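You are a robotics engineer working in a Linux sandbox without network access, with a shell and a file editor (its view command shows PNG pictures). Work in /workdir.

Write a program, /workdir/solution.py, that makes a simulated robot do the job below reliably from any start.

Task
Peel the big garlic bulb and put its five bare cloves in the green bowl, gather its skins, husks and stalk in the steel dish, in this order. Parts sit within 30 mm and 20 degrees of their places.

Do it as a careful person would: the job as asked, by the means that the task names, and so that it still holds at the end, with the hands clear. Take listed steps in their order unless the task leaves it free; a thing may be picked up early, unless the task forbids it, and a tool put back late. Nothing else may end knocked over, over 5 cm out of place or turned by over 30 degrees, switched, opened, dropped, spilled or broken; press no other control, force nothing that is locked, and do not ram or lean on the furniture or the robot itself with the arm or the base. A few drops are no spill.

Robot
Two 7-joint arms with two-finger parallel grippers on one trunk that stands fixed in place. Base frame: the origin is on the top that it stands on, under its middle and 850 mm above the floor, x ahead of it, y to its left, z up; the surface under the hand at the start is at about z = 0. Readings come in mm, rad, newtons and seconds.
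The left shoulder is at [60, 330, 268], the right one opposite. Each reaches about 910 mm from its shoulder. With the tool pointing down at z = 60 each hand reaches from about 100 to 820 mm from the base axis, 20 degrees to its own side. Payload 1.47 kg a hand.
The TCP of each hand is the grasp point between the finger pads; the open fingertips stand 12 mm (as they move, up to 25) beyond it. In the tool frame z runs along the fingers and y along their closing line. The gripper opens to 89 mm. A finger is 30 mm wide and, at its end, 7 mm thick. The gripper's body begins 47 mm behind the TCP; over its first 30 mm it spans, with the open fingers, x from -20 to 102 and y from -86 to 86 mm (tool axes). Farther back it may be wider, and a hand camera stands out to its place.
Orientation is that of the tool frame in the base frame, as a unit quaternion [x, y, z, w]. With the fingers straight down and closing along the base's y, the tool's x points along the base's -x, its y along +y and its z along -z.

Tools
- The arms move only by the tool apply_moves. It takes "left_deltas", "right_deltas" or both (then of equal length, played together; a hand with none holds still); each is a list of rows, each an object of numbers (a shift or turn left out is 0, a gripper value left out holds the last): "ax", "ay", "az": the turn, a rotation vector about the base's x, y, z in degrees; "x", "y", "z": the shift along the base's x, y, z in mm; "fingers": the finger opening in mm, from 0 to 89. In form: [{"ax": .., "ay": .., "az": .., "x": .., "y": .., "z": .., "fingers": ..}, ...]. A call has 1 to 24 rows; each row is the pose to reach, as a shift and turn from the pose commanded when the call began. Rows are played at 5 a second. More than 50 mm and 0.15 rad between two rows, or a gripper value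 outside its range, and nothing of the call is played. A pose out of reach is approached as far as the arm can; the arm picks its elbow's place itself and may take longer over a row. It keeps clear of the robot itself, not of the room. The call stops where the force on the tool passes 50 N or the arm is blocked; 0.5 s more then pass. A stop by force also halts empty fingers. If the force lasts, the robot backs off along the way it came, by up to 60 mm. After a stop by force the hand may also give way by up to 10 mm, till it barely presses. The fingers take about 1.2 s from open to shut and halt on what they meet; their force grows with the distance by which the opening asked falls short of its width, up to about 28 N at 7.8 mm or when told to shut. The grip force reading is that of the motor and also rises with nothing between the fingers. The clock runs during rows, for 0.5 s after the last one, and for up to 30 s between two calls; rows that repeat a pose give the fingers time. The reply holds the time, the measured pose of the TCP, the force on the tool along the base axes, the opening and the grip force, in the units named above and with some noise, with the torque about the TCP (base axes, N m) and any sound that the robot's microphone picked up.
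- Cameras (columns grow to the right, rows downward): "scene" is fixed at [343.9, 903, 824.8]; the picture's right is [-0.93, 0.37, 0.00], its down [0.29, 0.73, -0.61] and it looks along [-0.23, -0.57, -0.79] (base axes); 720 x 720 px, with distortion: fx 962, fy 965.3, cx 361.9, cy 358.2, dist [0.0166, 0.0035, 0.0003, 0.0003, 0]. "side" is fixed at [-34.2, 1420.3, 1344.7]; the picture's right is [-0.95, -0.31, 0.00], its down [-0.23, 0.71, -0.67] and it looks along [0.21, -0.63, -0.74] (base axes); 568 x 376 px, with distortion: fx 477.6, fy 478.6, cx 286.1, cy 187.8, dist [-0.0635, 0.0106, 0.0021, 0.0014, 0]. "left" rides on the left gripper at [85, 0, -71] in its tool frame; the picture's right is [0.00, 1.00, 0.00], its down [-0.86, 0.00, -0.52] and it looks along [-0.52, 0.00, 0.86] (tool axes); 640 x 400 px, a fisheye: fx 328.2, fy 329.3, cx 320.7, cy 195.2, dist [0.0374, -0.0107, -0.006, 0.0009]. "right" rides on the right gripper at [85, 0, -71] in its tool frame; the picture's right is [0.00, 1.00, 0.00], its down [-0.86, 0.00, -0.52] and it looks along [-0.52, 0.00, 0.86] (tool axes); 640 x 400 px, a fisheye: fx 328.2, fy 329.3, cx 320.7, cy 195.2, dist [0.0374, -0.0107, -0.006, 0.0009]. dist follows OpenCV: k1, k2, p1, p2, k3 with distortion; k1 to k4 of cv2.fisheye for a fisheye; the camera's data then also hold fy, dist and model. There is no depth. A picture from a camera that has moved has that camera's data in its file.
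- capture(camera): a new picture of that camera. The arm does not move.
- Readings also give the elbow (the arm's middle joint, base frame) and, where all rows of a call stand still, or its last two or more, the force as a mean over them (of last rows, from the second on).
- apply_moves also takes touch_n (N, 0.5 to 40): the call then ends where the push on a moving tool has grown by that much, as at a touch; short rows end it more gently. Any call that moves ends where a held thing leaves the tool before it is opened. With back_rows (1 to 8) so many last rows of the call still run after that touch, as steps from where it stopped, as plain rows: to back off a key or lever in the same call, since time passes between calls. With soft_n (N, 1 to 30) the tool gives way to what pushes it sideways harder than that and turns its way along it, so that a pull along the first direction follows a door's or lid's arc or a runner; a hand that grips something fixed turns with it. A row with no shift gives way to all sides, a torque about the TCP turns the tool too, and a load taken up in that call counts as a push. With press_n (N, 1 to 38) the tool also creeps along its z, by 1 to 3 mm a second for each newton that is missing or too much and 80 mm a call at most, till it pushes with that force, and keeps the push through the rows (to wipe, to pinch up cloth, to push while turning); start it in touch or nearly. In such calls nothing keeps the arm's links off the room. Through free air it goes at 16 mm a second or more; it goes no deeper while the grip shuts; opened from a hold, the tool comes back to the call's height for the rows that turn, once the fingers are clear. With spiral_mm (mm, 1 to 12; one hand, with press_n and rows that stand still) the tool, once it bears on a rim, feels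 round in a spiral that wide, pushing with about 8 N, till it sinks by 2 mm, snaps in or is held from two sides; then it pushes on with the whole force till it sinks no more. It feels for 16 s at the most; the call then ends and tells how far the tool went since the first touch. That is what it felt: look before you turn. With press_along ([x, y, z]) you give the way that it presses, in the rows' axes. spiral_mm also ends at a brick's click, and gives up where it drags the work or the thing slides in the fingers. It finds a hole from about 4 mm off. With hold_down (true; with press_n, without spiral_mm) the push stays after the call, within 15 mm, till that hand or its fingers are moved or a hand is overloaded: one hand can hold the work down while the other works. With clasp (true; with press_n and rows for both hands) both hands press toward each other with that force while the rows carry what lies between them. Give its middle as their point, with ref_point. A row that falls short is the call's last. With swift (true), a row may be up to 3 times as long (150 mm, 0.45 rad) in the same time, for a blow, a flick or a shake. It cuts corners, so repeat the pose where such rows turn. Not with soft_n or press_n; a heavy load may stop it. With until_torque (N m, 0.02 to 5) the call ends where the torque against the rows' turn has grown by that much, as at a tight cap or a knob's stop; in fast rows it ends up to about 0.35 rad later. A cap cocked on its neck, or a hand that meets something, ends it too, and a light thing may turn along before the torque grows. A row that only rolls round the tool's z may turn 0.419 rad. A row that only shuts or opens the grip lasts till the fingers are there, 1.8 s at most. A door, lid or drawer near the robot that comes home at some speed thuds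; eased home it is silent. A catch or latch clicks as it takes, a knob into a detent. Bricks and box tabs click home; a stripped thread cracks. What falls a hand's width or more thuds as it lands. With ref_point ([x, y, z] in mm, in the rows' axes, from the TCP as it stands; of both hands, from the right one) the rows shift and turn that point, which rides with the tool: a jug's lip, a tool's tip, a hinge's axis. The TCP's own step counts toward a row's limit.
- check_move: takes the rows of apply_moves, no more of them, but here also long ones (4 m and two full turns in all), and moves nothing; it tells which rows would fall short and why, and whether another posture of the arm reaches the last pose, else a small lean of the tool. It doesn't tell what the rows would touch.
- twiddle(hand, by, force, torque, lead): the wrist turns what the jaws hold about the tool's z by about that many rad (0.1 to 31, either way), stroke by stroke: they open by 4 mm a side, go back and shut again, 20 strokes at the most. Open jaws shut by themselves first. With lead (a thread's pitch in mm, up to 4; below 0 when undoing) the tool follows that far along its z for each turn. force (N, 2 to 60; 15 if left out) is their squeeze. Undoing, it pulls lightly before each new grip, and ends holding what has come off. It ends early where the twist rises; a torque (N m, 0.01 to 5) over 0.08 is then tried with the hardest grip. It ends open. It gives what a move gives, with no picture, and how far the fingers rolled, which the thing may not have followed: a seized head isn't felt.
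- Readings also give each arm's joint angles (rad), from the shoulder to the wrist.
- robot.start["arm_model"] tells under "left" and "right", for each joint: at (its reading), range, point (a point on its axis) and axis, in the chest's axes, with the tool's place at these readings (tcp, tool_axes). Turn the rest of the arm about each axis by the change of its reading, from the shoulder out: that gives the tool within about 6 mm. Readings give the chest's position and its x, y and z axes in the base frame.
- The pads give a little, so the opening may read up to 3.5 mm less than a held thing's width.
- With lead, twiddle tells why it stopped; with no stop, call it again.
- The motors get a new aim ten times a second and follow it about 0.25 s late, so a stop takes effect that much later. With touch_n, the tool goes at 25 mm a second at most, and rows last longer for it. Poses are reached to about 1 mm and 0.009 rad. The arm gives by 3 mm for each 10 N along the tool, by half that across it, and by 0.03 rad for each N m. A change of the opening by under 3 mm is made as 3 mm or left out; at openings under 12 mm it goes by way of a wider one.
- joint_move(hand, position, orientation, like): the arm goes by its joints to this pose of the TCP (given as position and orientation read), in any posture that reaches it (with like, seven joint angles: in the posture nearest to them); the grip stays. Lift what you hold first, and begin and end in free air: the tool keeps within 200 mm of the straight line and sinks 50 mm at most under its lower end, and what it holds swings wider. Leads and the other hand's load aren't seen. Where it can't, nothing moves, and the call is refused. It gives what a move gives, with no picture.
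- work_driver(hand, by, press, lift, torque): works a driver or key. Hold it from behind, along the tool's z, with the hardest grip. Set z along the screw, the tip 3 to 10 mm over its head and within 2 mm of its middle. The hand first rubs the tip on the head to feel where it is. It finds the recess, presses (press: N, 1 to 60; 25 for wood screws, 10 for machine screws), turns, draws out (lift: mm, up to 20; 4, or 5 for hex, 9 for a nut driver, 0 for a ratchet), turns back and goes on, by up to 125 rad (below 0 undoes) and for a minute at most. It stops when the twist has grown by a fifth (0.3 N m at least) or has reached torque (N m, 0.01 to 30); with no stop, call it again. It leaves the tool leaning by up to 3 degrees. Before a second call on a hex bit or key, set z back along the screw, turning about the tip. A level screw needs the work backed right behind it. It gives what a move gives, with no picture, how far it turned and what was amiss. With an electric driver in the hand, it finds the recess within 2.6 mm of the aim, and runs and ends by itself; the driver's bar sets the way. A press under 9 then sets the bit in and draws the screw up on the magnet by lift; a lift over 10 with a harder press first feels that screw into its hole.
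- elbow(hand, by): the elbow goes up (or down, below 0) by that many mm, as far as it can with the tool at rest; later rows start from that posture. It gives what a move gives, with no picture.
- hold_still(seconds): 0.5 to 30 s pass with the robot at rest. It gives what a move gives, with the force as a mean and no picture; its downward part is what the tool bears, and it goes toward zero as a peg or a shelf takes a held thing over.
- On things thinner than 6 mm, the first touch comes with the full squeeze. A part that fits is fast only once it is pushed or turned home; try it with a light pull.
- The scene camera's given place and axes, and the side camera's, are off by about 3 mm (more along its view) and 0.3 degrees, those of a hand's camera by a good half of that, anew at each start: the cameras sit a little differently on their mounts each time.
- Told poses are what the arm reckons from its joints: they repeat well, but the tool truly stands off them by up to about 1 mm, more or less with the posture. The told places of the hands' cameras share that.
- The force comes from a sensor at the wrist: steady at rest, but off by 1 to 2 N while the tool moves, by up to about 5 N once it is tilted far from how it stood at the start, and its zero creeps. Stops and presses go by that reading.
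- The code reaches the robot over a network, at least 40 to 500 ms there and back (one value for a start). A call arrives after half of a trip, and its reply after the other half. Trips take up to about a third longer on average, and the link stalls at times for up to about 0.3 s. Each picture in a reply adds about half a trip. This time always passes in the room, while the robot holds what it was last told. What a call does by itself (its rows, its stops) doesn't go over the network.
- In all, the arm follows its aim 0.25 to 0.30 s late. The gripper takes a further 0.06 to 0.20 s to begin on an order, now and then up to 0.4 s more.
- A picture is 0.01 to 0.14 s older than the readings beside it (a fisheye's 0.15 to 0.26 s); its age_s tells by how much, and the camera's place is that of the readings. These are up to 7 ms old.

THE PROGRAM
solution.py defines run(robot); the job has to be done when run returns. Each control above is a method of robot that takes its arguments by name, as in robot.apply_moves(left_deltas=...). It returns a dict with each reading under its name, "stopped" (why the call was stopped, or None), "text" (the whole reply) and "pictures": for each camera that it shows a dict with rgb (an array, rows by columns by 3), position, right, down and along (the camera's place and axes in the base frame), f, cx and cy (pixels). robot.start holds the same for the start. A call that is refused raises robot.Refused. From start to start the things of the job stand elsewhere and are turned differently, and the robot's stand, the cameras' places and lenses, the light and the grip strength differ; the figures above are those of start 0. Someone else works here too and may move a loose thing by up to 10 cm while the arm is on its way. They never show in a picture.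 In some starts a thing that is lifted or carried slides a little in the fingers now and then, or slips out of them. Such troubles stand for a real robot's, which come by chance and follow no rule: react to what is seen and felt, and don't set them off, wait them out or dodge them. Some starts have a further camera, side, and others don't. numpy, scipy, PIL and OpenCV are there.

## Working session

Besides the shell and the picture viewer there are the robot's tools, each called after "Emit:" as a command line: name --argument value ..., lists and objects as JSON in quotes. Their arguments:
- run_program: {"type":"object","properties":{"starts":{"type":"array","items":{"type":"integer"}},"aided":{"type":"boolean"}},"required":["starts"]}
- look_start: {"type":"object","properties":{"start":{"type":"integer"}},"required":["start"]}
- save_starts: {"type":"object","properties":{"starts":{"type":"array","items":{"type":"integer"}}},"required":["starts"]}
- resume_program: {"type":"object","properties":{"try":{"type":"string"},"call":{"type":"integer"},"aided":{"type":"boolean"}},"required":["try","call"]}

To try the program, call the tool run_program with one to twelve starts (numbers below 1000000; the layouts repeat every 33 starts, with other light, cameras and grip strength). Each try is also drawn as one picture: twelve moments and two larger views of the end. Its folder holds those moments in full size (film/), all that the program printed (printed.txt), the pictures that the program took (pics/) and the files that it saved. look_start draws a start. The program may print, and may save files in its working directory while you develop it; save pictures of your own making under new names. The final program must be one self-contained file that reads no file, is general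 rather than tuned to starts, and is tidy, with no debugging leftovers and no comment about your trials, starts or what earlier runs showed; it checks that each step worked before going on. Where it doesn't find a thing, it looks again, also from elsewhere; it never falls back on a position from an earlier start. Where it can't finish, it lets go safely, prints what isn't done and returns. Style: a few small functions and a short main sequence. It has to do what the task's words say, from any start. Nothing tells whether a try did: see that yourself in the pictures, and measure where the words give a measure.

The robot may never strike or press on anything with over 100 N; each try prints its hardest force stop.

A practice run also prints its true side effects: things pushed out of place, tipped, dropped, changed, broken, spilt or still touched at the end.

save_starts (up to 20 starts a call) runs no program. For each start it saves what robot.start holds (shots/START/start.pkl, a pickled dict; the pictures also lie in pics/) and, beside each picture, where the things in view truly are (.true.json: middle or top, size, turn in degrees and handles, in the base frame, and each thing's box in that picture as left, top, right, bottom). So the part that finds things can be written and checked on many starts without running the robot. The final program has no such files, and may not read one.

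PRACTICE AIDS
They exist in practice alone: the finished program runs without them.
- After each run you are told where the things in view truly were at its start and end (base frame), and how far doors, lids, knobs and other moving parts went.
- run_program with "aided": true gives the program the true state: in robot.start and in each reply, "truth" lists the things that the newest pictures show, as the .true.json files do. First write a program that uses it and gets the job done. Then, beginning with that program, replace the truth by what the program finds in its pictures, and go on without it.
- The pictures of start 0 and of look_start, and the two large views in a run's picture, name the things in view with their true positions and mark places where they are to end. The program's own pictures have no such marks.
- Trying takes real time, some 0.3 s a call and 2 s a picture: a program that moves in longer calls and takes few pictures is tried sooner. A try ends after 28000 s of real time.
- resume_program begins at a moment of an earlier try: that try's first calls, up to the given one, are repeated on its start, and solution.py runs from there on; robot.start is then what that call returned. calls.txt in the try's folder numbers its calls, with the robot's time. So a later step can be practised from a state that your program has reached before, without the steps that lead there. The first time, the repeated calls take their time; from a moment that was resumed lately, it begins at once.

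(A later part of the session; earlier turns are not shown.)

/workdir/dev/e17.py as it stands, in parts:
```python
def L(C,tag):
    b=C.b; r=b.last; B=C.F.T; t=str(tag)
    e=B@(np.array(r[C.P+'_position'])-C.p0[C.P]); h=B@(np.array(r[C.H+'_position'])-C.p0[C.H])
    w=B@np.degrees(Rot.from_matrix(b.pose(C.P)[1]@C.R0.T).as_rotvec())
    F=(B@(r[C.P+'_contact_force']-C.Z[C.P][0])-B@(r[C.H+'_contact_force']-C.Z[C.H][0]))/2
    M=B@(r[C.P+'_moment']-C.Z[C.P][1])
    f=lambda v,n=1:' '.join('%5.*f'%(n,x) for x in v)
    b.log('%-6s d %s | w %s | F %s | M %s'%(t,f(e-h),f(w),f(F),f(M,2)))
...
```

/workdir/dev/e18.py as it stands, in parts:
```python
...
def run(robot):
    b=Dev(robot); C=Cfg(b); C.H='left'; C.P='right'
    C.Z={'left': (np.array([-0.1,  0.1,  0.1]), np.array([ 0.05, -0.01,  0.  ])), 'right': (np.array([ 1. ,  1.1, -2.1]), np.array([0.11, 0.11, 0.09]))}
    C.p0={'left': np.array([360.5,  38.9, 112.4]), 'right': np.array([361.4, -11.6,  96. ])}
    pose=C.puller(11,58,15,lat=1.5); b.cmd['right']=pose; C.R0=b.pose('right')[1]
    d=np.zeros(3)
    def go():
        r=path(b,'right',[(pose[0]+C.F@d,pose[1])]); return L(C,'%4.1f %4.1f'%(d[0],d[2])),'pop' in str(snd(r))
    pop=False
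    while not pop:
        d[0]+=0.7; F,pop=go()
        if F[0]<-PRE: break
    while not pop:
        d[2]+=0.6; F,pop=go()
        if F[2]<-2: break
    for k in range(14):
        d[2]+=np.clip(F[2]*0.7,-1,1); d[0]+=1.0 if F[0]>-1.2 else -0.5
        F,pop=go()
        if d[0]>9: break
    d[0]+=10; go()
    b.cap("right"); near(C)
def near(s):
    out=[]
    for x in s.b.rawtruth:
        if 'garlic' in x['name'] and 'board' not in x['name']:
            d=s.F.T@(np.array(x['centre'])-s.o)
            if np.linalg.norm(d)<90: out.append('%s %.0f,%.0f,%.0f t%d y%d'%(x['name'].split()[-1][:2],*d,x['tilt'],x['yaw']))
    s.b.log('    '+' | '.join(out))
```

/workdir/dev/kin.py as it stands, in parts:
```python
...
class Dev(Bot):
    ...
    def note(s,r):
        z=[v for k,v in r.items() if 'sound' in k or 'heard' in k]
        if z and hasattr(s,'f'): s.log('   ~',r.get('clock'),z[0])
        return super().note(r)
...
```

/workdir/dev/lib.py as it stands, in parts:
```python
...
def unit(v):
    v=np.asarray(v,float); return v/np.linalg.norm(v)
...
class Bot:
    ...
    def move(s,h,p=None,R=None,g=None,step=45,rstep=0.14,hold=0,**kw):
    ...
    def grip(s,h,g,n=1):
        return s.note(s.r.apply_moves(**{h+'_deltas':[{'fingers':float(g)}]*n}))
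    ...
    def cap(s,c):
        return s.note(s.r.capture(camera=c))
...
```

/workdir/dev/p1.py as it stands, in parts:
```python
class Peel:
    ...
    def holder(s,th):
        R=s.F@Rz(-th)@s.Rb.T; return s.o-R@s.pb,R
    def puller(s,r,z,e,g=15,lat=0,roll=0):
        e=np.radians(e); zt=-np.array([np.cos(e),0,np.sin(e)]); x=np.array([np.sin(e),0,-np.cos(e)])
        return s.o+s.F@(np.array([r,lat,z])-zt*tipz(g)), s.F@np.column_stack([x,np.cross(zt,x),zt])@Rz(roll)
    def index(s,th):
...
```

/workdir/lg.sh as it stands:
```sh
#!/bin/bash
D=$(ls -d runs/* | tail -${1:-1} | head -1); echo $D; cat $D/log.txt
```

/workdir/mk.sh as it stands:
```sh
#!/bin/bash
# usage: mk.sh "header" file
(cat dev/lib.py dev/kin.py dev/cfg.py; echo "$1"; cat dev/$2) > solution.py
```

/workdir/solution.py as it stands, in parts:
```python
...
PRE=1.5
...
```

```bash
cd /workdir && for r in 023 024 026 027 028 029; do echo "== $r"; grep -v '^index\|^go ' runs/${r}_start9/log.txt | cut -c1-190 | head -22; done; ls runs/029_start9/pics | tail
```

```text
== 023
1
 r F[-0.2, 0.4, 0.0] M[0.01, 0.02, -0.02] l F[0.2, -1.1, -0.2] M[0.08, 0.0, -0.01] 18.9 ['pop'] 
2
 r F[-0.3, 0.0, 0.1] M[0.02, -0.02, -0.01] l F[0.2, -0.7, -0.1] M[0.08, 0.03, -0.0] 18.9  
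3
 r F[-0.1, -0.2, 0.2] M[0.01, -0.03, -0.0] l F[0.0, -0.6, 0.0] M[0.09, 0.0, -0.01] 18.9  
4
 r F[0.0, 0.0, 0.2] M[-0.0, -0.02, 0.01] l F[-0.1, -0.8, -0.2] M[0.13, -0.02, -0.0] 18.9  
5
 r F[-0.2, -0.1, 0.1] M[0.01, -0.01, -0.0] l F[0.3, -0.4, 0.1] M[0.07, 0.04, -0.0] 18.9  
6
 r F[-0.0, 0.0, 0.1] M[0.0, -0.01, 0.0] l F[-0.0, -0.5, -0.2] M[0.09, 0.0, -0.01] 18.9  
7
 r F[-0.1, 0.0, -0.0] M[0.0, 0.01, 0.02] l F[0.1, -0.6, -0.1] M[0.09, 0.01, -0.01] 18.9  
8
 r F[0.2, 0.0, -0.3] M[-0.0, 0.07, 0.01] l F[0.0, -0.7, 0.1] M[0.1, 0.0, -0.0] 18.9  
10
 r F[0.0, 0.1, -0.1] M[-0.0, 0.03, 0.01] l F[0.0, -0.6, -0.1] M[0.09, 0.0, -0.01] 18.9  
[]
    cl r17 a25 z26 t30 | hu r18 a23 z38 t30 | hu r17 a89 z39 t30 | hu r17 a155 z38 t30 | hu r20 a-130 z38 t30 | hu r20 a-49 z38 t30 | sk r42 a-1 z32 t30 | sk r15 a180 z32 t30 | st r0 a0 z52 
== 024
1
 r F[-0.5, 0.4, 0.4] M[0.05, -0.04, -0.06] l F[0.3, -1.1, -0.2] M[0.01, 0.0, -0.0] 18.9 ['pop'] 
2
 r F[-0.1, 0.0, 0.3] M[0.0, -0.04, 0.01] l F[0.1, -0.5, 0.2] M[0.08, 0.01, -0.0] 18.9  
3
 r F[-0.2, -0.2, 0.2] M[0.01, -0.04, -0.02] l F[-0.1, -0.6, -0.0] M[0.09, -0.02, -0.01] 18.9  
4
 r F[-0.1, -0.2, 0.2] M[0.02, -0.01, -0.02] l F[-0.3, -0.6, -0.1] M[0.08, -0.04, -0.0] 18.9  
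5
 r F[0.0, 0.0, -0.1] M[0.02, 0.05, -0.04] l F[-0.1, -1.0, -0.3] M[0.1, -0.01, -0.0] 18.9  
6
 r F[-0.1, -0.1, -0.1] M[0.01, 0.02, -0.0] l F[0.2, -0.5, 0.1] M[0.08, 0.02, -0.0] 18.9  
7
 r F[-0.1, -0.1, -0.1] M[0.01, 0.02, -0.0] l F[0.0, -0.7, -0.1] M[0.1, 0.0, -0.0] 18.9  
8
 r F[0.1, -0.1, -0.2] M[0.0, 0.04, -0.01] l F[-0.2, -0.7, -0.1] M[0.12, -0.03, 0.0] 18.9  
10
 r F[-0.1, 0.6, 0.4] M[-0.0, 0.0, 0.04] l F[0.2, -0.9, -0.2] M[0.05, 0.02, -0.01] 18.9  
[]
== 026
at r t 115.1 p [361.1, -11.5, 95.8] e [1.1, -0.3, -0.0] F [0.8, 1.2, -2.0] M [0.1, 0.09, 0.06] gap 13.2 gf 0.1 [0.209, 0.031, 0.422, 2.567, 1.552, 0.599, 0.819]  
grip r t 117.0 p [361.0, -11.5, 95.7] e [1.0, -0.3, -0.1] F [0.8, 1.3, -2.0] M [0.1, 0.09, 0.07] gap 8.8 gf 27.5   ['pop']
 r F[-0.0, 0.2, 0.1] M[-0.0, -0.01, 0.04] l F[0.5, -0.2, 0.2] M[0.02, 0.07, -0.0] 8.8  
0.7
 r F[0.1, 0.0, -0.2] M[0.01, 0.05, 0.01] l F[0.2, -0.2, -0.0] M[0.04, 0.05, 0.0] 8.8  
1.4
 r F[-0.1, -0.1, -0.1] M[0.01, 0.01, -0.0] l F[0.3, -0.2, 0.2] M[0.03, 0.05, 0.01] 8.8  
2.1
 r F[0.0, -0.1, -0.1] M[0.0, 0.01, 0.0] l F[0.5, -0.1, 0.4] M[0.01, 0.06, 0.0] 8.8  
2.8
 r F[-0.0, -0.2, -0.2] M[0.01, 0.01, 0.01] l F[0.5, -0.2, 0.2] M[0.04, 0.06, 0.0] 8.8  
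3.5
 r F[0.2, -0.2, 0.1] M[0.01, -0.02, -0.0] l F[0.7, -0.1, 0.2] M[0.03, 0.09, 0.01] 8.8  
4.2
 r F[0.0, -0.3, 0.0] M[0.02, -0.01, -0.03] l F[0.3, -0.2, -0.1] M[0.03, 0.04, 0.01] 8.8  
5
 r F[0.1, 0.1, 0.1] M[0.01, -0.02, 0.03] l F[0.4, -0.2, 0.2] M[0.02, 0.05, -0.0] 8.8  
6
 r F[0.0, 0.1, -0.1] M[0.0, 0.01, 0.02] l F[0.2, 0.0, 0.2] M[0.0, 0.03, 0.01] 8.8  
7
 r F[-0.2, 0.0, -0.1] M[0.0, 0.01, 0.02] l F[0.4, -0.4, 0.3] M[0.06, 0.05, 0.0] 8.8  
8
== 027
[-0.5  0.8 -0.1] [0.6 0.2 0.2] [-0.1  0.3  0.2] []
[1.  0.6 0. ] [1.4 0.  0.4] [-1.9  1.2  1.3] []
[ 3.3  0.1 -1. ] [-0.4  0.7  0.5] [-0.3  0.   0.2] ['pop']
[ 3.6  0.8 -1.8] [-0.2  0.5  0.5] [-0.   0.   0.1] []
[ 5.9  0.3 -1.4] [-0.2  0.5  0.5] [ 0.  -0.1 -0.1] []
[30.  0. -2.] [-0.2  0.5  0.5] [-0.3  0.  -0.3] []
    cl r45 a6 z24 t30 | cl r15 a90 z26 t30 | hu r47 a7 z36 t30 | hu r16 a89 z39 t30 | hu r17 a155 z38 t30 | hu r20 a-130 z38 t30 | hu r20 a-49 z38 t30 | sk r46 a-1 z30 t30 | sk r15 a180 z31 
== 028
start r e[-0.5 0.8 -0.1] F[-0.1 0.3 0.2] M[0.0 -0.01 -0.01] l e[0.6 0.2 0.2] F[0.1 -0.7 0.0] M[0.03 0.01 -0.02] 18.9  
1 r e[-0.3 0.7 -0.2] F[0.1 -0.1 0.1] M[0.0 -0.05 -0.07] l e[0.4 0.2 0.0] F[0.0 -0.3 0.2] M[0.03 0.07 0.03] 18.9  
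2 r e[-0.5 0.6 -0.2] F[-0.2 -0.2 0.1] M[-0.02 -0.02 -0.07] l e[0.5 0.3 0.1] F[0.4 0.4 0.1] M[0.0 0.0 0.08] 18.9  
3 r e[0.3 0.3 0.6] F[-0.6 0.2 1.5] M[0.01 0.07 -0.02] l e[0.6 -0.1 0.1] F[0.6 -0.2 -1.9] M[-0.04 0.04 -0.01] 18.9 ['pop, pop'] 
4 r e[0.1 0.3 0.2] F[-1.1 0.8 1.5] M[0.03 0.06 -0.05] l e[-0.2 0.2 -0.1] F[1.1 -1.0 -2.0] M[-0.04 0.04 0.0] 18.9  
5 r e[0.5 0.2 0.3] F[-0.0 0.3 2.0] M[0.01 0.04 -0.05] l e[0.1 0.0 0.0] F[-0.2 -0.5 -2.1] M[-0.01 0.05 0.0] 18.9  
6 r e[0.3 0.1 -0.0] F[-0.2 0.3 0.9] M[0.01 0.0 -0.06] l e[0.0 -0.1 -0.4] F[-0.0 -0.8 -1.6] M[0.02 0.05 0.02] 18.9  
r2 r e[-0.2 0.0 0.6] F[-2.2 0.3 2.6] M[-0.0 0.06 0.01] l e[0.7 0.1 -0.3] F[2.3 -0.5 -2.6] M[0.05 -0.05 0.01] 18.9  
r4 r e[-0.9 0.1 1.0] F[-3.5 0.0 2.4] M[0.02 0.1 -0.02] l e[1.4 0.1 -0.1] F[3.7 -0.4 -2.8] M[0.03 -0.1 0.01] 18.9 ['snap'] 
r6 r e[0.2 0.1 -0.1] F[-0.2 0.0 0.2] M[0.0 -0.05 0.01] l e[-0.3 0.0 0.2] F[0.3 -0.2 -0.4] M[0.04 0.04 -0.01] 18.9 ['pop, snap'] 
r10 r e[-0.2 0.7 -0.1] F[-0.2 0.2 0.1] M[-0.01 -0.02 0.03] l e[-0.3 0.0 0.2] F[0.3 -0.4 -0.2] M[0.06 0.03 -0.01] 18.9  
 r e[0.1 0.1 -0.6] F[0.2 0.1 -0.1] M[-0.0 0.03 0.01] l e[-0.3 0.0 0.2] F[0.3 -0.3 -0.3] M[0.04 0.03 -0.01] 18.9  
    cl r46 a7 z24 t30 | cl r15 a85 z26 t30 | hu r48 a7 z36 t30 | hu r16 a83 z38 t30 | hu r17 a152 z38 t30 | hu r20 a-135 z38 t30 | hu r20 a-54 z38 t30 | sk r46 a-1 z30 t30 | sk r15 a176 z31 
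== 029
lateral
6.6 r e[0.1 0.3 0.1] F[0.5 -1.0 -0.2] M[0.01 -0.01 0.02] l e[-0.6 0.4 0.5] F[-0.5 1.1 0.4] M[0.0 -0.01 0.01] 24.4  
7.2 r e[0.6 0.1 -0.1] F[-0.4 -1.6 0.3] M[-0.0 0.04 0.01] l e[-0.4 0.5 0.3] F[0.1 1.5 -0.6] M[0.06 -0.03 0.02] 24.8  
7.8 r e[0.3 0.4 -0.2] F[0.3 -0.6 -0.6] M[-0.0 0.05 0.04] l e[0.4 0.9 0.7] F[-0.7 0.7 0.0] M[0.03 -0.08 0.01] 24.4  
8.4 r e[0.2 -0.4 -0.3] F[0.1 -0.7 -0.4] M[0.01 0.02 0.03] l e[0.3 0.7 0.6] F[-0.4 0.9 -0.1] M[0.0 -0.04 0.01] 24.4  
9.0 r e[0.2 0.4 -0.4] F[0.1 0.0 0.2] M[0.0 -0.02 0.0] l e[0.4 0.5 0.5] F[-0.1 0.1 -0.3] M[-0.01 -0.03 0.0] 24.4 ['pop'] 
back r e[0.3 0.7 -0.5] F[-0.2 0.1 0.2] M[-0.0 -0.03 0.01] l e[0.4 0.5 0.5] F[-0.0 0.1 -0.2] M[-0.01 -0.02 0.0] 24.4 ['snap'] 
    cl r144 a46 z-67 t85 | cl r15 a4 z26 t30 | cl r18 a-142 z26 t30 | hu r152 a44 z-73 t85 | hu r17 a7 z37 t30 | hu r17 a66 z38 t30 | hu r20 a137 z38 t30 | hu r19 a-141 z38 t30 | sk r144 a43
inward
3.6 r e[0.1 1.0 -0.6] F[-0.0 -0.1 0.1] M[0.01 -0.01 -0.02] l e[0.2 0.7 0.5] F[0.1 0.2 -0.2] M[-0.04 0.01 0.0] 0.0 ['pop'] 
back r e[0.4 0.4 -0.2] F[-0.3 0.0 0.3] M[0.01 -0.02 -0.0] l e[0.1 0.6 0.4] F[0.1 0.0 -0.2] M[-0.01 0.01 0.0] 0.0 ['pop, snap'] 
    cl r144 a46 z-67 t85 | cl r14 a-71 z26 t30 | cl r19 a68 z26 t30 | hu r152 a44 z-73 t85 | hu r16 a-67 z37 t30 | hu r17 a0 z37 t30 | hu r77 a97 z-17 t103 | hu r21 a145 z38 t30 | sk r144 a4
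up
flat r t 165.4 p [360.7, -20.6, 85.1] e [0.7, -0.9, -0.2] F [0.1, 1.2, -2.3] M [0.22, 0.02, 0.01] gap 0.0 gf 20.3 [0.141, 0.14, 0.314, 2.602, 1.749, 0.88, 2.023]  
7.8 r e[-0.3 0.6 -0.1] F[-0.4 0.5 -0.2] M[-0.0 0.03 0.06] l e[-0.0 1.0 0.6] F[0.0 -0.1 -0.1] M[0.02 0.01 -0.0] 0.0  
8.4 r e[-0.2 0.6 -0.7] F[-0.5 0.4 -0.2] M[0.0 0.02 0.04] l e[-0.0 1.0 0.6] F[0.1 0.1 -0.0] M[-0.01 0.01 0.0] 0.0  
back r e[0.5 0.6 -0.3] F[-0.6 0.2 -0.1] M[-0.01 0.01 0.03] l e[-0.0 1.0 0.6] F[-0.2 -0.1 0.0] M[0.01 -0.04 -0.0] 0.0  
    cl r144 a46 z-67 t85 | cl r14 a-149 z26 t30 | cl r14 a-76 z26 t30 | cl r19 a3 z27 t30 | cl r21 a76 z27 t30 | hu r152 a44 z-73 t85 | hu r15 a-144 z37 t30 | hu r15 a-73 z37 t30 | hu r77 a9
099_left.json
099_left.png
126_right.json
126_right.png
142_right.json
142_right.png
170_right.json
170_right.png
```

```bash
cd /workdir && python3 - <<'EOF'
s=open('dev/e18.py').read()
s=s.replace("'%4.1f %4.1f'%(d[0],d[2])","'%4.1f %4.1f %4.1f'%tuple(d)")
a=s.index("    pop=False"); z=s.index("def near")
s=s[:a]+'''    pop=False
    while not pop and PRE:
        d[0]+=0.7; F,pop=go()
        if F[0]<-PRE: break
    while not pop:
        d+=np.array(TRIG); F,pop=go()
        if abs(F@unit(TRIG))>3.5: break
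    for k in(1,1.5,2,3,5,10):
        d[0]+=k; F,pop=go()
    b.cap("right"); near(C)
'''+s[z:]
open('dev/e19.py','w').write(s)
EOF
./mk.sh "PRE=0;TRIG=(0,-0.6,0)" e19.py
```

```text
(no output)
```

Emit:
resume_program --try "runs/035_start9" --call 84 --aided true

```text
start 9: the program ran to its end; ended at 130 s after 13 calls; force stops 0; side effects: big garlic is still touched; big husk is still touched; picture: runs/043_start9/film.png
truly, at the start (base frame, mm): bowl middle [217.0, -211.0, 34.0], turned -115.0 degrees; steel dish middle [254.0, 211.0, 30.0], turned 60.0 degrees; purple garlic husk middle [239.0, -25.0, 38.0], turned -78.0 degrees; purple garlic husk middle [245.0, -8.0, 38.0], turned -78.0 degrees; purple garlic husk middle [233.0, 6.0, 38.0], turned -78.0 degrees; purple garlic husk middle [212.0, -2.0, 38.0], turned -78.0 degrees; purple garlic husk middle [217.0, -27.0, 38.0], turned -78.0 degrees; big garlic skin middle [232.0, -27.0, 32.0], turned -78.0 degrees; big garlic skin middle [226.0, 4.0, 32.0], turned -78.0 degrees; big garlic stalk middle [229.0, -11.0, 52.0], turned -78.0 degrees; little garlic board middle [229.0, -11.0, 4.0], turned -78.0 degrees
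truly, at the end (base frame, mm): bowl middle [217.0, -211.0, 34.0], turned -115.0 degrees; big garlic clove middle [464.0, -133.0, 14.0], turned -90.0 degrees; big garlic clove middle [357.0, -32.0, 63.0], turned -180.0 degrees; big garlic clove middle [375.0, -5.0, 48.0], turned 180.0 degrees; big garlic clove middle [348.0, 13.0, 38.0], turned 180.0 degrees; steel dish middle [254.0, 211.0, 30.0], turned 60.0 degrees; purple garlic husk middle [465.0, -145.0, 14.0], turned -90.0 degrees; purple garlic husk middle [357.0, -27.0, 74.0], turned -180.0 degrees; purple garlic husk middle [376.0, 1.0, 58.0], turned 180.0 degrees; purple garlic husk middle [373.0, 19.0, 47.0], turned 180.0 degrees; purple garlic husk middle [347.0, 20.0, 48.0], turned 179.0 degrees; big garlic skin middle [458.0, -139.0, 14.0], turned -90.0 degrees; big garlic skin middle [368.0, -141.0, 14.0], turned 90.0 degrees; big garlic stalk middle [360.0, 14.0, 67.0], turned 180.0 degrees; little garlic board middle [229.0, -11.0, 4.0], turned -78.0 degrees
```

```bash
cd /workdir && ./lg.sh; ./mk.sh "PRE=0;TRIG=(0,0.6,0)" e19.py
```

```text
runs/043_start9
 0.0 -0.6  0.0 d  -0.1   0.6   0.1 | w   0.0   0.0   0.0 | F  -0.1   0.7   0.1 | M -0.01  0.00  0.00
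 0.0 -1.2  0.0 d   0.3   0.3  -0.1 | w   0.1   0.0  -0.1 | F  -0.1   2.3  -0.3 | M  0.02  0.02 -0.02
 0.0 -1.8  0.0 d   0.4   0.1   0.0 | w   0.1   0.0  -0.1 | F  -0.2   2.5  -0.2 | M  0.03  0.02 -0.05
 0.0 -2.4  0.0 d   0.4  -0.1   0.0 | w  -0.0   0.0  -0.2 | F  -0.1   3.0  -0.4 | M  0.04  0.00 -0.08
 0.0 -3.0  0.0 d   0.5  -0.3  -0.2 | w  -0.0   0.0  -0.2 | F  -0.1   3.3  -0.6 | M  0.04  0.02 -0.11
 0.0 -3.6  0.0 d   0.3  -0.4   0.1 | w   0.1  -0.1  -0.4 | F   0.1   4.1  -0.9 | M  0.05  0.02 -0.12
   ~ 124.3 pop
 1.0 -3.6  0.0 d   0.8  -4.1  -0.6 | w   0.0   0.0   0.0 | F  -0.2  -0.1   0.1 | M  0.00  0.01 -0.04
 2.5 -3.6  0.0 d   2.5  -2.9   0.2 | w   0.0   0.0   0.0 | F  -0.2  -0.2   0.2 | M  0.01 -0.01 -0.06
 4.5 -3.6  0.0 d   5.0  -2.6  -0.5 | w   0.0   0.0   0.0 | F  -0.1  -0.1   0.2 | M -0.00 -0.02 -0.02
 7.5 -3.6  0.0 d   7.3  -3.6  -0.8 | w   0.0   0.0   0.0 | F  -0.2  -0.1   0.2 | M  0.01 -0.02 -0.03
12.5 -3.6  0.0 d  12.9  -3.2  -0.9 | w   0.0   0.0   0.0 | F  -0.4  -0.2  -0.0 | M  0.01  0.02 -0.04
22.5 -3.6  0.0 d  23.1  -3.0  -0.8 | w   0.0   0.0   0.0 | F  -0.3  -0.1   0.4 | M  0.01 -0.06  0.01
    cl 37,-3,26 t30 y-180 | cl 6,15,26 t30 y180 | cl -15,-12,26 t30 y180 | hu 38,-3,38 t30 y-180 | hu 6,16,38 t30 y180 | hu -15,13,37 t30 y180 | hu -16,-13,39 t30 y179 | st -1,0,52 t30 y180
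```

Emit:
resume_program --try "runs/035_start9" --call 84 --aided true

```text
start 9: the program ran to its end; ended at 131 s after 14 calls; force stops 0; side effects: big garlic is still touched; big husk is still touched; picture: runs/044_start9/film.png
truly, at the start (base frame, mm): bowl middle [217.0, -211.0, 34.0], turned -115.0 degrees; steel dish middle [254.0, 211.0, 30.0], turned 60.0 degrees; purple garlic husk middle [239.0, -25.0, 38.0], turned -78.0 degrees; purple garlic husk middle [245.0, -8.0, 38.0], turned -78.0 degrees; purple garlic husk middle [233.0, 6.0, 38.0], turned -78.0 degrees; purple garlic husk middle [212.0, -2.0, 38.0], turned -78.0 degrees; purple garlic husk middle [217.0, -27.0, 38.0], turned -78.0 degrees; big garlic skin middle [232.0, -27.0, 32.0], turned -78.0 degrees; big garlic skin middle [226.0, 4.0, 32.0], turned -78.0 degrees; big garlic stalk middle [229.0, -11.0, 52.0], turned -78.0 degrees; little garlic board middle [229.0, -11.0, 4.0], turned -78.0 degrees
truly, at the end (base frame, mm): bowl middle [217.0, -211.0, 34.0], turned -115.0 degrees; big garlic clove middle [464.0, -133.0, 14.0], turned -90.0 degrees; big garlic clove middle [364.0, -31.0, 63.0], turned 180.0 degrees; big garlic clove middle [376.0, -6.0, 50.0], turned -178.0 degrees; big garlic clove middle [349.0, 10.0, 39.0], turned -178.0 degrees; steel dish middle [254.0, 211.0, 30.0], turned 60.0 degrees; purple garlic husk middle [465.0, -145.0, 14.0], turned -90.0 degrees; purple garlic husk middle [364.0, -26.0, 74.0], turned 180.0 degrees; purple garlic husk middle [377.0, -1.0, 60.0], turned -178.0 degrees; purple garlic husk middle [373.0, 18.0, 48.0], turned -178.0 degrees; purple garlic husk middle [347.0, 17.0, 49.0], turned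 -178.0 degrees; big garlic skin middle [458.0, -139.0, 14.0], turned -90.0 degrees; big garlic skin middle [368.0, -141.0, 14.0], turned 90.0 degrees; big garlic stalk middle [361.0, 12.0, 68.0], turned -178.0 degrees; little garlic board middle [229.0, -11.0, 4.0], turned -78.0 degrees
```

```bash
cd /workdir && ./lg.sh
```

```text
runs/044_start9
 0.0  0.6  0.0 d  -0.2   0.7   0.0 | w  -0.0  -0.1   0.1 | F   0.6  -0.1  -0.0 | M -0.01  0.00  0.02
 0.0  1.2  0.0 d   0.5   1.0  -0.3 | w  -0.0  -0.1   0.1 | F   0.7  -1.2   0.7 | M -0.04  0.01  0.02
 0.0  1.8  0.0 d   0.5   1.3  -0.3 | w  -0.0   0.1   0.1 | F   0.6  -2.4   0.5 | M -0.05  0.03  0.03
 0.0  2.4  0.0 d   0.5   1.4  -0.3 | w  -0.0   0.1   0.1 | F   0.5  -2.4   0.7 | M -0.05  0.05  0.04
 0.0  3.0  0.0 d   0.4   1.9  -0.3 | w  -0.0   0.1   0.1 | F   0.5  -3.1   0.9 | M -0.05  0.03  0.03
 0.0  3.6  0.0 d   0.4   2.1  -0.3 | w  -0.0   0.1   0.1 | F   0.7  -3.5   0.8 | M -0.05  0.05  0.03
 0.0  4.2  0.0 d  -0.2   2.2  -0.3 | w  -0.1  -0.0   0.1 | F   0.8  -3.6   0.9 | M -0.05  0.04  0.07
 1.0  4.2  0.0 d   0.6   2.6  -0.2 | w  -0.1  -0.0   0.1 | F  -0.3  -3.8   0.8 | M -0.05  0.04  0.04
 2.5  4.2  0.0 d   0.6   2.6  -0.2 | w  -0.1   0.1   0.2 | F  -0.9  -3.7   1.6 | M -0.05  0.05  0.07
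 4.5  4.2  0.0 d   0.8   2.5  -0.1 | w  -0.1   0.3   0.2 | F  -2.4  -3.5   1.7 | M -0.04  0.06  0.03
 7.5  4.2  0.0 d   1.9   2.2   0.4 | w   0.0   0.3   0.3 | F  -4.2  -2.6   1.1 | M -0.01  0.04  0.05
   ~ 129.2 pop
12.5  4.2  0.0 d  12.4   6.2  -0.1 | w  -0.1   0.3   0.0 | F  -0.0  -0.1   0.1 | M  0.01 -0.01 -0.03
22.5  4.2  0.0 d  22.1   4.1  -1.0 | w  -0.1   0.1   0.0 | F  -0.1  -0.2   0.3 | M  0.01 -0.03 -0.04
    cl 36,4,26 t30 y180 | cl -12,-11,26 t32 y-178 | hu 38,4,38 t30 y180 | hu 8,17,38 t32 y-178 | hu -14,13,38 t32 y-178 | hu -13,-13,37 t32 y-178 | st 1,1,52 t32 y-178
```

```bash
cd /workdir && ./mk.sh "SEGS=[[(0,0,.7),(0,0,1.4),(0,0,2)],[(0,0,1.2)],[(0,-1,1)],[(0,-2,1)],[(0.5,-3,1)],[(1.5,-4,.8)],[(3,-4,0.5)],[(5,-4,0)],[(8,-4,0)],[(14,-4,0),(20,-4,0)]]" e17.py
```

```text
(no output)
```

Emit:
resume_program --try "runs/035_start9" --call 84 --aided true

```text
start 9: the program ran to its end; ended at 128 s after 11 calls; force stops 0; side effects: big garlic is still touched; big husk is still touched; picture: runs/045_start9/film.png
truly, at the start (base frame, mm): bowl middle [217.0, -211.0, 34.0], turned -115.0 degrees; steel dish middle [254.0, 211.0, 30.0], turned 60.0 degrees; purple garlic husk middle [239.0, -25.0, 38.0], turned -78.0 degrees; purple garlic husk middle [245.0, -8.0, 38.0], turned -78.0 degrees; purple garlic husk middle [233.0, 6.0, 38.0], turned -78.0 degrees; purple garlic husk middle [212.0, -2.0, 38.0], turned -78.0 degrees; purple garlic husk middle [217.0, -27.0, 38.0], turned -78.0 degrees; big garlic skin middle [232.0, -27.0, 32.0], turned -78.0 degrees; big garlic skin middle [226.0, 4.0, 32.0], turned -78.0 degrees; big garlic stalk middle [229.0, -11.0, 52.0], turned -78.0 degrees; little garlic board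 middle [229.0, -11.0, 4.0], turned -78.0 degrees
truly, at the end (base frame, mm): bowl middle [217.0, -211.0, 34.0], turned -115.0 degrees; big garlic clove middle [464.0, -133.0, 14.0], turned -90.0 degrees; big garlic clove middle [356.0, -29.0, 60.0], turned 180.0 degrees; big garlic clove middle [375.0, -5.0, 48.0], turned 180.0 degrees; big garlic clove middle [348.0, 13.0, 38.0], turned 180.0 degrees; steel dish middle [254.0, 211.0, 30.0], turned 60.0 degrees; purple garlic husk middle [465.0, -145.0, 14.0], turned -90.0 degrees; purple garlic husk middle [356.0, -24.0, 72.0], turned -180.0 degrees; purple garlic husk middle [376.0, 1.0, 58.0], turned 180.0 degrees; purple garlic husk middle [373.0, 20.0, 47.0], turned 180.0 degrees; purple garlic husk middle [347.0, 20.0, 48.0], turned 180.0 degrees; big garlic skin middle [458.0, -139.0, 14.0], turned -90.0 degrees; big garlic skin middle [368.0, -141.0, 14.0], turned 90.0 degrees; big garlic stalk middle [360.0, 14.0, 67.0], turned 180.0 degrees; little garlic board middle [229.0, -11.0, 4.0], turned -78.0 degrees
```

```bash
cd /workdir && ./lg.sh
```

```text
runs/045_start9
   ~ 118.8 pop
(0, 0, 2) d   0.1   0.5   0.9 | w   0.0  -0.1  -0.1 | F   0.9   0.1  -0.8 | M  0.00 -0.08 -0.06
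(0, 0, 1.2) d   0.2   0.6   0.9 | w   0.0  -0.1  -0.1 | F   1.0  -0.1  -0.5 | M -0.01 -0.06 -0.05
(0, -1, 1) d   0.2   0.2   1.0 | w   0.0  -0.1  -0.1 | F   0.4   1.1  -0.6 | M  0.04 -0.04 -0.08
(0, -2, 1) d   0.2   0.0   1.0 | w   0.0  -0.1  -0.1 | F   0.2   1.6  -0.3 | M  0.04 -0.03 -0.09
(0.5, -3, 1) d   0.5  -0.6   1.0 | w   0.1  -0.1  -0.2 | F  -0.1   2.6  -0.8 | M  0.07 -0.02 -0.14
   ~ 123.8 pop
(1.5, -4, 0.8) d   0.9  -4.1   0.3 | w   0.0   0.0   0.0 | F  -0.2  -0.1   0.1 | M  0.01 -0.01 -0.04
(3, -4, 0.5) d   2.5  -3.3  -0.2 | w   0.0   0.0   0.0 | F  -0.3   0.1  -0.1 | M  0.00  0.01 -0.01
(5, -4, 0) d   5.2  -2.9  -0.6 | w   0.0   0.0   0.0 | F  -0.3   0.1   0.1 | M  0.00 -0.03 -0.01
(8, -4, 0) d   7.7  -3.9  -0.9 | w   0.0   0.0   0.0 | F  -0.3   0.0   0.2 | M  0.01 -0.03 -0.05
(20, -4, 0) d  19.6  -3.3  -0.7 | w   0.0   0.0   0.0 | F  -0.3  -0.2   0.0 | M  0.01  0.01 -0.04
    cl 33,-4,24 t29 y180 | cl 6,15,26 t30 y180 | cl -15,-12,26 t30 y180 | hu 34,-4,37 t30 y-180 | hu 6,16,38 t30 y180 | hu -16,13,38 t30 y180 | hu -16,-13,39 t30 y180 | st -1,0,52 t30 y180
```

```bash
cd /workdir && python3 - <<'EOF'
s=open('dev/e17.py').read()
s=s.replace('''    b.cap("right"); near(C)''','''    b.cap("right"); near(C)
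    b.grip('right',14); L(C,'open'); b.cap("right"); near(C)
    b.move('right',*C.puller(40,66,15,lat=1.5),step=10); b.cap("right"); near(C)
    b.cmd['left']=C.holder(90)
    for th in(180,270):
        C.index(th); b.note(robot.hold_still(seconds=1)); b.cap("right"); near(C)''')
open('dev/e20.py','w').write(s)
EOF
./mk.sh "SEGS=[[(0,0,.7),(0,0,1.4),(0,0,2)],[(0,0,1.2)]]" e20.py
```

```text
(no output)
```

Emit:
resume_program --try "runs/035_start9" --call 84 --aided true

```text
start 9: the program ran to its end; ended at 135 s after 15 calls; force stops 0; side effects: big garlic is still touched; picture: runs/046_start9/film.png
truly, at the start (base frame, mm): bowl middle [217.0, -211.0, 34.0], turned -115.0 degrees; steel dish middle [254.0, 211.0, 30.0], turned 60.0 degrees; purple garlic husk middle [239.0, -25.0, 38.0], turned -78.0 degrees; purple garlic husk middle [245.0, -8.0, 38.0], turned -78.0 degrees; purple garlic husk middle [233.0, 6.0, 38.0], turned -78.0 degrees; purple garlic husk middle [212.0, -2.0, 38.0], turned -78.0 degrees; purple garlic husk middle [217.0, -27.0, 38.0], turned -78.0 degrees; big garlic skin middle [232.0, -27.0, 32.0], turned -78.0 degrees; big garlic skin middle [226.0, 4.0, 32.0], turned -78.0 degrees; big garlic stalk middle [229.0, -11.0, 52.0], turned -78.0 degrees; little garlic board middle [229.0, -11.0, 4.0], turned -78.0 degrees
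truly, at the end (base frame, mm): bowl middle [217.0, -211.0, 34.0], turned -115.0 degrees; big garlic clove middle [464.0, -133.0, 14.0], turned -90.0 degrees; big garlic clove middle [361.0, 12.0, 38.0], turned 0.0 degrees; steel dish middle [254.0, 211.0, 30.0], turned 60.0 degrees; purple garlic husk middle [465.0, -145.0, 14.0], turned -90.0 degrees; purple garlic husk middle [361.0, 20.0, 48.0], turned 0.0 degrees; purple garlic husk middle [345.0, 11.0, 52.0], turned 0.0 degrees; purple garlic husk middle [348.0, -8.0, 63.0], turned 0.0 degrees; purple garlic husk middle [374.0, -8.0, 63.0], turned 0.0 degrees; big garlic skin middle [458.0, -139.0, 14.0], turned -90.0 degrees; big garlic skin middle [368.0, -141.0, 14.0], turned 90.0 degrees; big garlic stalk middle [361.0, 12.0, 68.0], turned 0.0 degrees; little garlic board middle [229.0, -11.0, 4.0], turned -78.0 degrees
```

```bash
cd /workdir && ./lg.sh; D=$(ls -d runs/* | tail -1); python3 dev/mont.py runs/035_start9/pics/108_right.png $(ls $D/pics/*right.png | head -3) -p 360,5,55 -m 36 -s 330 -c 4
```

```text
runs/046_start9
   ~ 118.8 pop
(0, 0, 2) d   0.1   0.4   1.0 | w   0.0  -0.1  -0.1 | F   0.6   0.1  -1.5 | M  0.01 -0.08 -0.05
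(0, 0, 1.2) d   0.3   0.6   1.0 | w   0.0  -0.1  -0.1 | F   0.5   0.2  -1.0 | M -0.00 -0.07 -0.04
    cl 14,0,26 t30 y-180 | cl 5,15,27 t30 y180 | cl -15,-12,26 t30 y180 | hu 16,0,39 t30 y-180 | hu 6,16,38 t30 y-180 | hu -16,13,39 t30 y180 | hu -16,-13,39 t30 y180 | st -1,0,52 t30 y180
open   d   0.2   0.6   1.0 | w  -0.3   0.3   0.0 | F  -0.1  -0.1   0.1 | M  0.01  0.00 -0.04
    cl 14,0,26 t30 y180 | cl 6,15,26 t30 y180 | cl -15,-12,26 t30 y180 | hu 16,0,39 t30 y-180 | hu 6,16,38 t30 y-180 | hu -16,13,38 t30 y180 | hu -16,-13,39 t30 y180 | st -1,0,52 t30 y180
    cl 14,0,26 t30 y180 | cl 6,15,26 t30 y180 | cl -15,-12,26 t30 y180 | hu 16,0,39 t30 y-180 | hu 6,16,38 t30 y-180 | hu -16,13,38 t30 y180 | hu -16,-13,39 t30 y180 | st -1,0,52 t30 y180
index 180 l t 127.3 p [360.5, 39.0, 112.9] e [0.5, 0.2, 0.7] F [-0.1, 0.1, -0.2] M [0.01, -0.01, 0.0] gap 10.1 gf 28.0 [1.208, -0.113, -0.536, 2.616, 0.901, 0.449, -0.117]  
    cl 1,-14,27 t30 y90 | cl 12,15,27 t30 y90 | cl -12,15,27 t30 y90 | hu -0,-16,40 t30 y91 | hu 16,-6,38 t30 y90 | hu 13,16,38 t30 y90 | hu -13,16,38 t30 y90 | st 0,1,52 t30 y90
index 270 l t 132.6 p [360.5, 38.8, 112.4] e [0.5, 0.0, 0.2] F [0.0, -0.1, 0.0] M [0.06, -0.01, 0.0] gap 10.1 gf 27.8 [1.374, -0.129, -0.696, 2.623, 0.871, 0.421, -1.665]  
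    cl -14,1,26 t30 y0 | cl 15,13,26 t30 y0 | hu -16,1,39 t30 y0 | hu -6,-15,38 t30 y0 | hu 16,-12,38 t30 y0 | hu 16,14,38 t30 y0 | st 1,1,52 t30 y0
```

View /workdir/out/m.png

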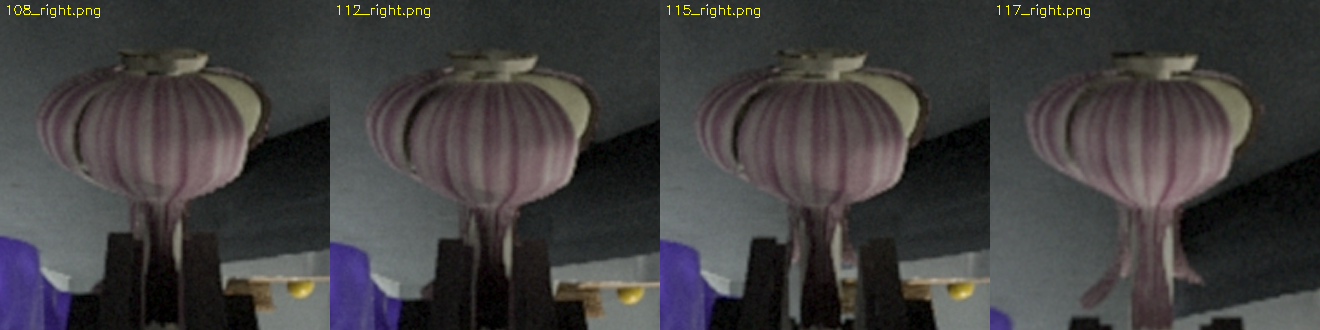

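```bash
cd /workdir && ./mk.sh "SEGS=[[(0,0,.7),(0,0,1.4),(0,0,2)]]+[[(0,0,-k)] for k in (0,1.5,3,4.5,6)]+[[(k,0,-6)] for k in (1.5,3,4.5,6,7.5,9,11,13,16,20)]" e17.py
```

```text
(no output)
```

Emit:
resume_program --try "runs/035_start9" --call 84 --aided true

```text
start 9: the program ran to its end; ended at 134 s after 17 calls; force stops 0; side effects: big garlic is still touched; big husk is still touched; picture: runs/047_start9/film.png
truly, at the start (base frame, mm): bowl middle [217.0, -211.0, 34.0], turned -115.0 degrees; steel dish middle [254.0, 211.0, 30.0], turned 60.0 degrees; purple garlic husk middle [239.0, -25.0, 38.0], turned -78.0 degrees; purple garlic husk middle [245.0, -8.0, 38.0], turned -78.0 degrees; purple garlic husk middle [233.0, 6.0, 38.0], turned -78.0 degrees; purple garlic husk middle [212.0, -2.0, 38.0], turned -78.0 degrees; purple garlic husk middle [217.0, -27.0, 38.0], turned -78.0 degrees; big garlic skin middle [232.0, -27.0, 32.0], turned -78.0 degrees; big garlic skin middle [226.0, 4.0, 32.0], turned -78.0 degrees; big garlic stalk middle [229.0, -11.0, 52.0], turned -78.0 degrees; little garlic board middle [229.0, -11.0, 4.0], turned -78.0 degrees
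truly, at the end (base frame, mm): bowl middle [217.0, -211.0, 34.0], turned -115.0 degrees; big garlic clove middle [464.0, -133.0, 14.0], turned -90.0 degrees; big garlic clove middle [361.0, -11.0, 51.0], turned -180.0 degrees; big garlic clove middle [349.0, 14.0, 38.0], turned -180.0 degrees; steel dish middle [254.0, 211.0, 30.0], turned 60.0 degrees; purple garlic husk middle [465.0, -145.0, 14.0], turned -90.0 degrees; purple garlic husk middle [360.0, -24.0, 67.0], turned 179.0 degrees; purple garlic husk middle [376.0, 2.0, 58.0], turned -180.0 degrees; purple garlic husk middle [373.0, 21.0, 47.0], turned -180.0 degrees; purple garlic husk middle [348.0, 21.0, 47.0], turned -180.0 degrees; big garlic skin middle [458.0, -139.0, 14.0], turned -90.0 degrees; big garlic skin middle [368.0, -141.0, 14.0], turned 90.0 degrees; big garlic stalk middle [361.0, 14.0, 67.0], turned -180.0 degrees; little garlic board middle [229.0, -11.0, 4.0], turned -78.0 degrees
```

```bash
cd /workdir && ./lg.sh
```

```text
runs/047_start9
   ~ 118.8 pop
(0, 0, 2) d   0.1   0.4   1.0 | w   0.0  -0.1  -0.1 | F   0.6   0.1  -1.5 | M  0.01 -0.08 -0.05
(0, 0, 0) d   0.3   0.4   0.9 | w  -0.0  -0.1  -0.1 | F   1.0  -0.2   0.2 | M -0.01 -0.04 -0.04
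(0, 0, -1.5) d   0.4   0.6   0.6 | w   0.0   0.1  -0.1 | F   0.4  -0.6   2.9 | M -0.01  0.02 -0.03
(0, 0, -3) d   0.1   1.2   0.3 | w   0.1   0.4   0.1 | F   0.3  -0.9   4.9 | M -0.02  0.09 -0.02
(0, 0, -4.5) d  -0.0   1.3   0.1 | w   0.2   0.4   0.0 | F   0.2  -0.8   5.8 | M -0.01  0.14 -0.05
(0, 0, -6) d  -0.4   1.6  -0.1 | w   0.2   0.5  -0.0 | F  -0.1  -1.2   7.5 | M -0.02  0.16 -0.02
(1.5, 0, -6) d  -0.1   1.2  -0.0 | w   0.2   0.5  -0.0 | F  -0.9  -0.9   7.4 | M -0.02  0.17  0.00
(3, 0, -6) d   0.6   1.3  -0.2 | w   0.2   0.6   0.1 | F  -2.2  -0.9   7.4 | M -0.02  0.20  0.00
(4.5, 0, -6) d   1.2   1.1  -0.1 | w   0.3   0.5   0.0 | F  -3.0  -0.2   6.9 | M -0.00  0.19 -0.01
(6, 0, -6) d   1.6   1.1  -0.0 | w   0.4   0.6   0.2 | F  -4.2  -0.5   7.1 | M -0.00  0.16 -0.01
(7.5, 0, -6) d   2.4   1.1  -0.1 | w   0.4   0.6   0.2 | F  -4.8  -0.2   7.0 | M  0.00  0.17 -0.04
(9, 0, -6) d   2.9   1.0   0.0 | w   0.4   0.6   0.2 | F  -5.2  -0.1   6.6 | M  0.01  0.20 -0.03
(11, 0, -6) d   4.0   1.2  -0.3 | w   0.3   0.8   0.1 | F  -6.1  -0.2   6.7 | M -0.00  0.19  0.01
(13, 0, -6) d  13.4   0.2  -6.9 | w  -0.2   0.2  -0.1 | F  -0.1  -0.6  -0.0 | M  0.03  0.05 -0.07
(16, 0, -6) d  16.4   1.2  -6.2 | w  -0.1   0.3   0.0 | F  -0.1  -0.2   0.1 | M  0.01  0.03 -0.04
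(20, 0, -6) d  19.9   1.3  -5.8 | w  -0.1   0.1  -0.1 | F  -0.3  -0.3   0.1 | M  0.01 -0.01 -0.03
    cl 13,1,26 t28 y-180 | cl -16,-11,27 t28 y-180 | hu 32,0,33 t22 y179 | hu 5,16,38 t28 y-180 | hu -17,13,38 t28 y-180 | hu -17,-12,38 t28 y-180 | st -1,1,52 t28 y-180
```

```bash
cd /workdir && ./mk.sh "SEGS=[[(0,0,.7),(0,0,1.4),(0,0,2)]]+[[(0,0,-k)] for k in (1.2,)]+[[(k,0,-1.2)] for k in (1.2,2.4,3.6,4.8,6,7.5,9,11,13,20)]" e17.py
```

```text
(no output)
```

Emit:
resume_program --try "runs/035_start9" --call 84 --aided true

```text
start 9: the program ran to its end; ended at 130 s after 13 calls; force stops 0; side effects: big garlic is still touched; big husk is still touched; picture: runs/048_start9/film.png
truly, at the start (base frame, mm): bowl middle [217.0, -211.0, 34.0], turned -115.0 degrees; steel dish middle [254.0, 211.0, 30.0], turned 60.0 degrees; purple garlic husk middle [239.0, -25.0, 38.0], turned -78.0 degrees; purple garlic husk middle [245.0, -8.0, 38.0], turned -78.0 degrees; purple garlic husk middle [233.0, 6.0, 38.0], turned -78.0 degrees; purple garlic husk middle [212.0, -2.0, 38.0], turned -78.0 degrees; purple garlic husk middle [217.0, -27.0, 38.0], turned -78.0 degrees; big garlic skin middle [232.0, -27.0, 32.0], turned -78.0 degrees; big garlic skin middle [226.0, 4.0, 32.0], turned -78.0 degrees; big garlic stalk middle [229.0, -11.0, 52.0], turned -78.0 degrees; little garlic board middle [229.0, -11.0, 4.0], turned -78.0 degrees
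truly, at the end (base frame, mm): bowl middle [217.0, -211.0, 34.0], turned -115.0 degrees; big garlic clove middle [464.0, -133.0, 14.0], turned -90.0 degrees; big garlic clove middle [360.0, -29.0, 59.0], turned 180.0 degrees; big garlic clove middle [375.0, -4.0, 48.0], turned 180.0 degrees; big garlic clove middle [349.0, 13.0, 38.0], turned -180.0 degrees; steel dish middle [254.0, 211.0, 30.0], turned 60.0 degrees; purple garlic husk middle [465.0, -145.0, 14.0], turned -90.0 degrees; purple garlic husk middle [360.0, -25.0, 72.0], turned -180.0 degrees; purple garlic husk middle [376.0, 1.0, 58.0], turned -180.0 degrees; purple garlic husk middle [373.0, 20.0, 47.0], turned -180.0 degrees; purple garlic husk middle [348.0, 20.0, 48.0], turned 180.0 degrees; big garlic skin middle [458.0, -139.0, 14.0], turned -90.0 degrees; big garlic skin middle [368.0, -141.0, 14.0], turned 90.0 degrees; big garlic stalk middle [360.0, 14.0, 67.0], turned 180.0 degrees; little garlic board middle [229.0, -11.0, 4.0], turned -78.0 degrees
```

```bash
cd /workdir && ./lg.sh
```

```text
runs/048_start9
   ~ 118.8 pop
(0, 0, 2) d   0.1   0.5   0.9 | w   0.0  -0.1  -0.1 | F   0.9   0.1  -0.8 | M  0.00 -0.08 -0.06
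(0, 0, -1.2) d   0.6   1.0   0.7 | w   0.0   0.1  -0.1 | F   0.8  -0.8   2.5 | M -0.02  0.03 -0.03
(1.2, 0, -1.2) d   0.8   1.2   0.7 | w   0.1   0.2   0.0 | F  -0.2  -0.8   2.9 | M -0.01  0.03 -0.05
(2.4, 0, -1.2) d   0.9   0.9   0.6 | w   0.1   0.3   0.0 | F  -1.4  -0.6   3.2 | M -0.00  0.08 -0.04
(3.6, 0, -1.2) d   1.3   1.0   0.7 | w   0.1   0.5   0.1 | F  -1.9  -0.3   3.7 | M  0.01  0.11 -0.09
(4.8, 0, -1.2) d   1.7   0.8   0.7 | w   0.1   0.5   0.1 | F  -3.1   0.0   3.6 | M  0.00  0.11 -0.06
(6, 0, -1.2) d   2.0   0.9   0.9 | w   0.1   0.5   0.1 | F  -3.9   0.1   3.1 | M  0.01  0.11 -0.08
   ~ 125.7 pop
(7.5, 0, -1.2) d   7.8   0.6  -1.9 | w   0.0   0.1  -0.1 | F  -0.2  -0.3  -0.1 | M  0.01 -0.01 -0.00
(9, 0, -1.2) d   9.1   0.8  -1.4 | w  -0.1   0.2  -0.0 | F   0.0  -0.3   0.1 | M  0.01  0.01 -0.04
(11, 0, -1.2) d  10.8   0.8  -1.4 | w   0.0   0.1  -0.1 | F  -0.1  -0.3   0.2 | M  0.01  0.00 -0.05
(13, 0, -1.2) d  12.5   0.7  -1.2 | w   0.0   0.1  -0.1 | F  -0.1  -0.3  -0.0 | M  0.00  0.02 -0.04
(20, 0, -1.2) d  20.1   0.4  -1.2 | w  -0.1   0.2  -0.0 | F  -0.1  -0.4   0.1 | M  0.01  0.01 -0.06
    cl 32,0,24 t27 y180 | cl 5,15,27 t30 y180 | cl -15,-11,26 t30 y180 | hu 35,0,37 t29 y-180 | hu 6,16,38 t30 y-180 | hu -16,13,38 t30 y-180 | hu -16,-12,39 t30 y180 | st -1,0,52 t30 y180
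```

```bash
cd /workdir && ./mk.sh "SEGS=[[(0,0,.7),(0,0,1.4),(0,0,2)]]+[[(-k,0,1)] for k in (1.2,2.4,3.6,4.8)]+[[(-4.8,0,-.5)]]+[[(k,0,-.5)] for k in (-3,-1.5,0,1.5,3,4.5,6,9,20)]" e17.py
```

```text
(no output)
```

Emit:
resume_program --try "runs/035_start9" --call 84 --aided true

```text
start 9: the program ran to its end; ended at 133 s after 16 calls; force stops 0; side effects: big garlic is still touched; big husk is still touched; picture: runs/049_start9/film.png
truly, at the start (base frame, mm): bowl middle [217.0, -211.0, 34.0], turned -115.0 degrees; steel dish middle [254.0, 211.0, 30.0], turned 60.0 degrees; purple garlic husk middle [239.0, -25.0, 38.0], turned -78.0 degrees; purple garlic husk middle [245.0, -8.0, 38.0], turned -78.0 degrees; purple garlic husk middle [233.0, 6.0, 38.0], turned -78.0 degrees; purple garlic husk middle [212.0, -2.0, 38.0], turned -78.0 degrees; purple garlic husk middle [217.0, -27.0, 38.0], turned -78.0 degrees; big garlic skin middle [232.0, -27.0, 32.0], turned -78.0 degrees; big garlic skin middle [226.0, 4.0, 32.0], turned -78.0 degrees; big garlic stalk middle [229.0, -11.0, 52.0], turned -78.0 degrees; little garlic board middle [229.0, -11.0, 4.0], turned -78.0 degrees
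truly, at the end (base frame, mm): bowl middle [217.0, -211.0, 34.0], turned -115.0 degrees; big garlic clove middle [464.0, -133.0, 14.0], turned -90.0 degrees; big garlic clove middle [360.0, -28.0, 59.0], turned 180.0 degrees; big garlic clove middle [375.0, -2.0, 46.0], turned 180.0 degrees; big garlic clove middle [349.0, 16.0, 37.0], turned 180.0 degrees; steel dish middle [254.0, 211.0, 30.0], turned 60.0 degrees; purple garlic husk middle [465.0, -145.0, 14.0], turned -90.0 degrees; purple garlic husk middle [360.0, -24.0, 72.0], turned 180.0 degrees; purple garlic husk middle [376.0, 3.0, 57.0], turned 180.0 degrees; purple garlic husk middle [373.0, 22.0, 47.0], turned 180.0 degrees; purple garlic husk middle [347.0, 22.0, 47.0], turned 180.0 degrees; big garlic skin middle [458.0, -139.0, 14.0], turned -90.0 degrees; big garlic skin middle [368.0, -141.0, 14.0], turned 90.0 degrees; big garlic stalk middle [360.0, 15.0, 66.0], turned 180.0 degrees; little garlic board middle [229.0, -11.0, 4.0], turned -78.0 degrees
```

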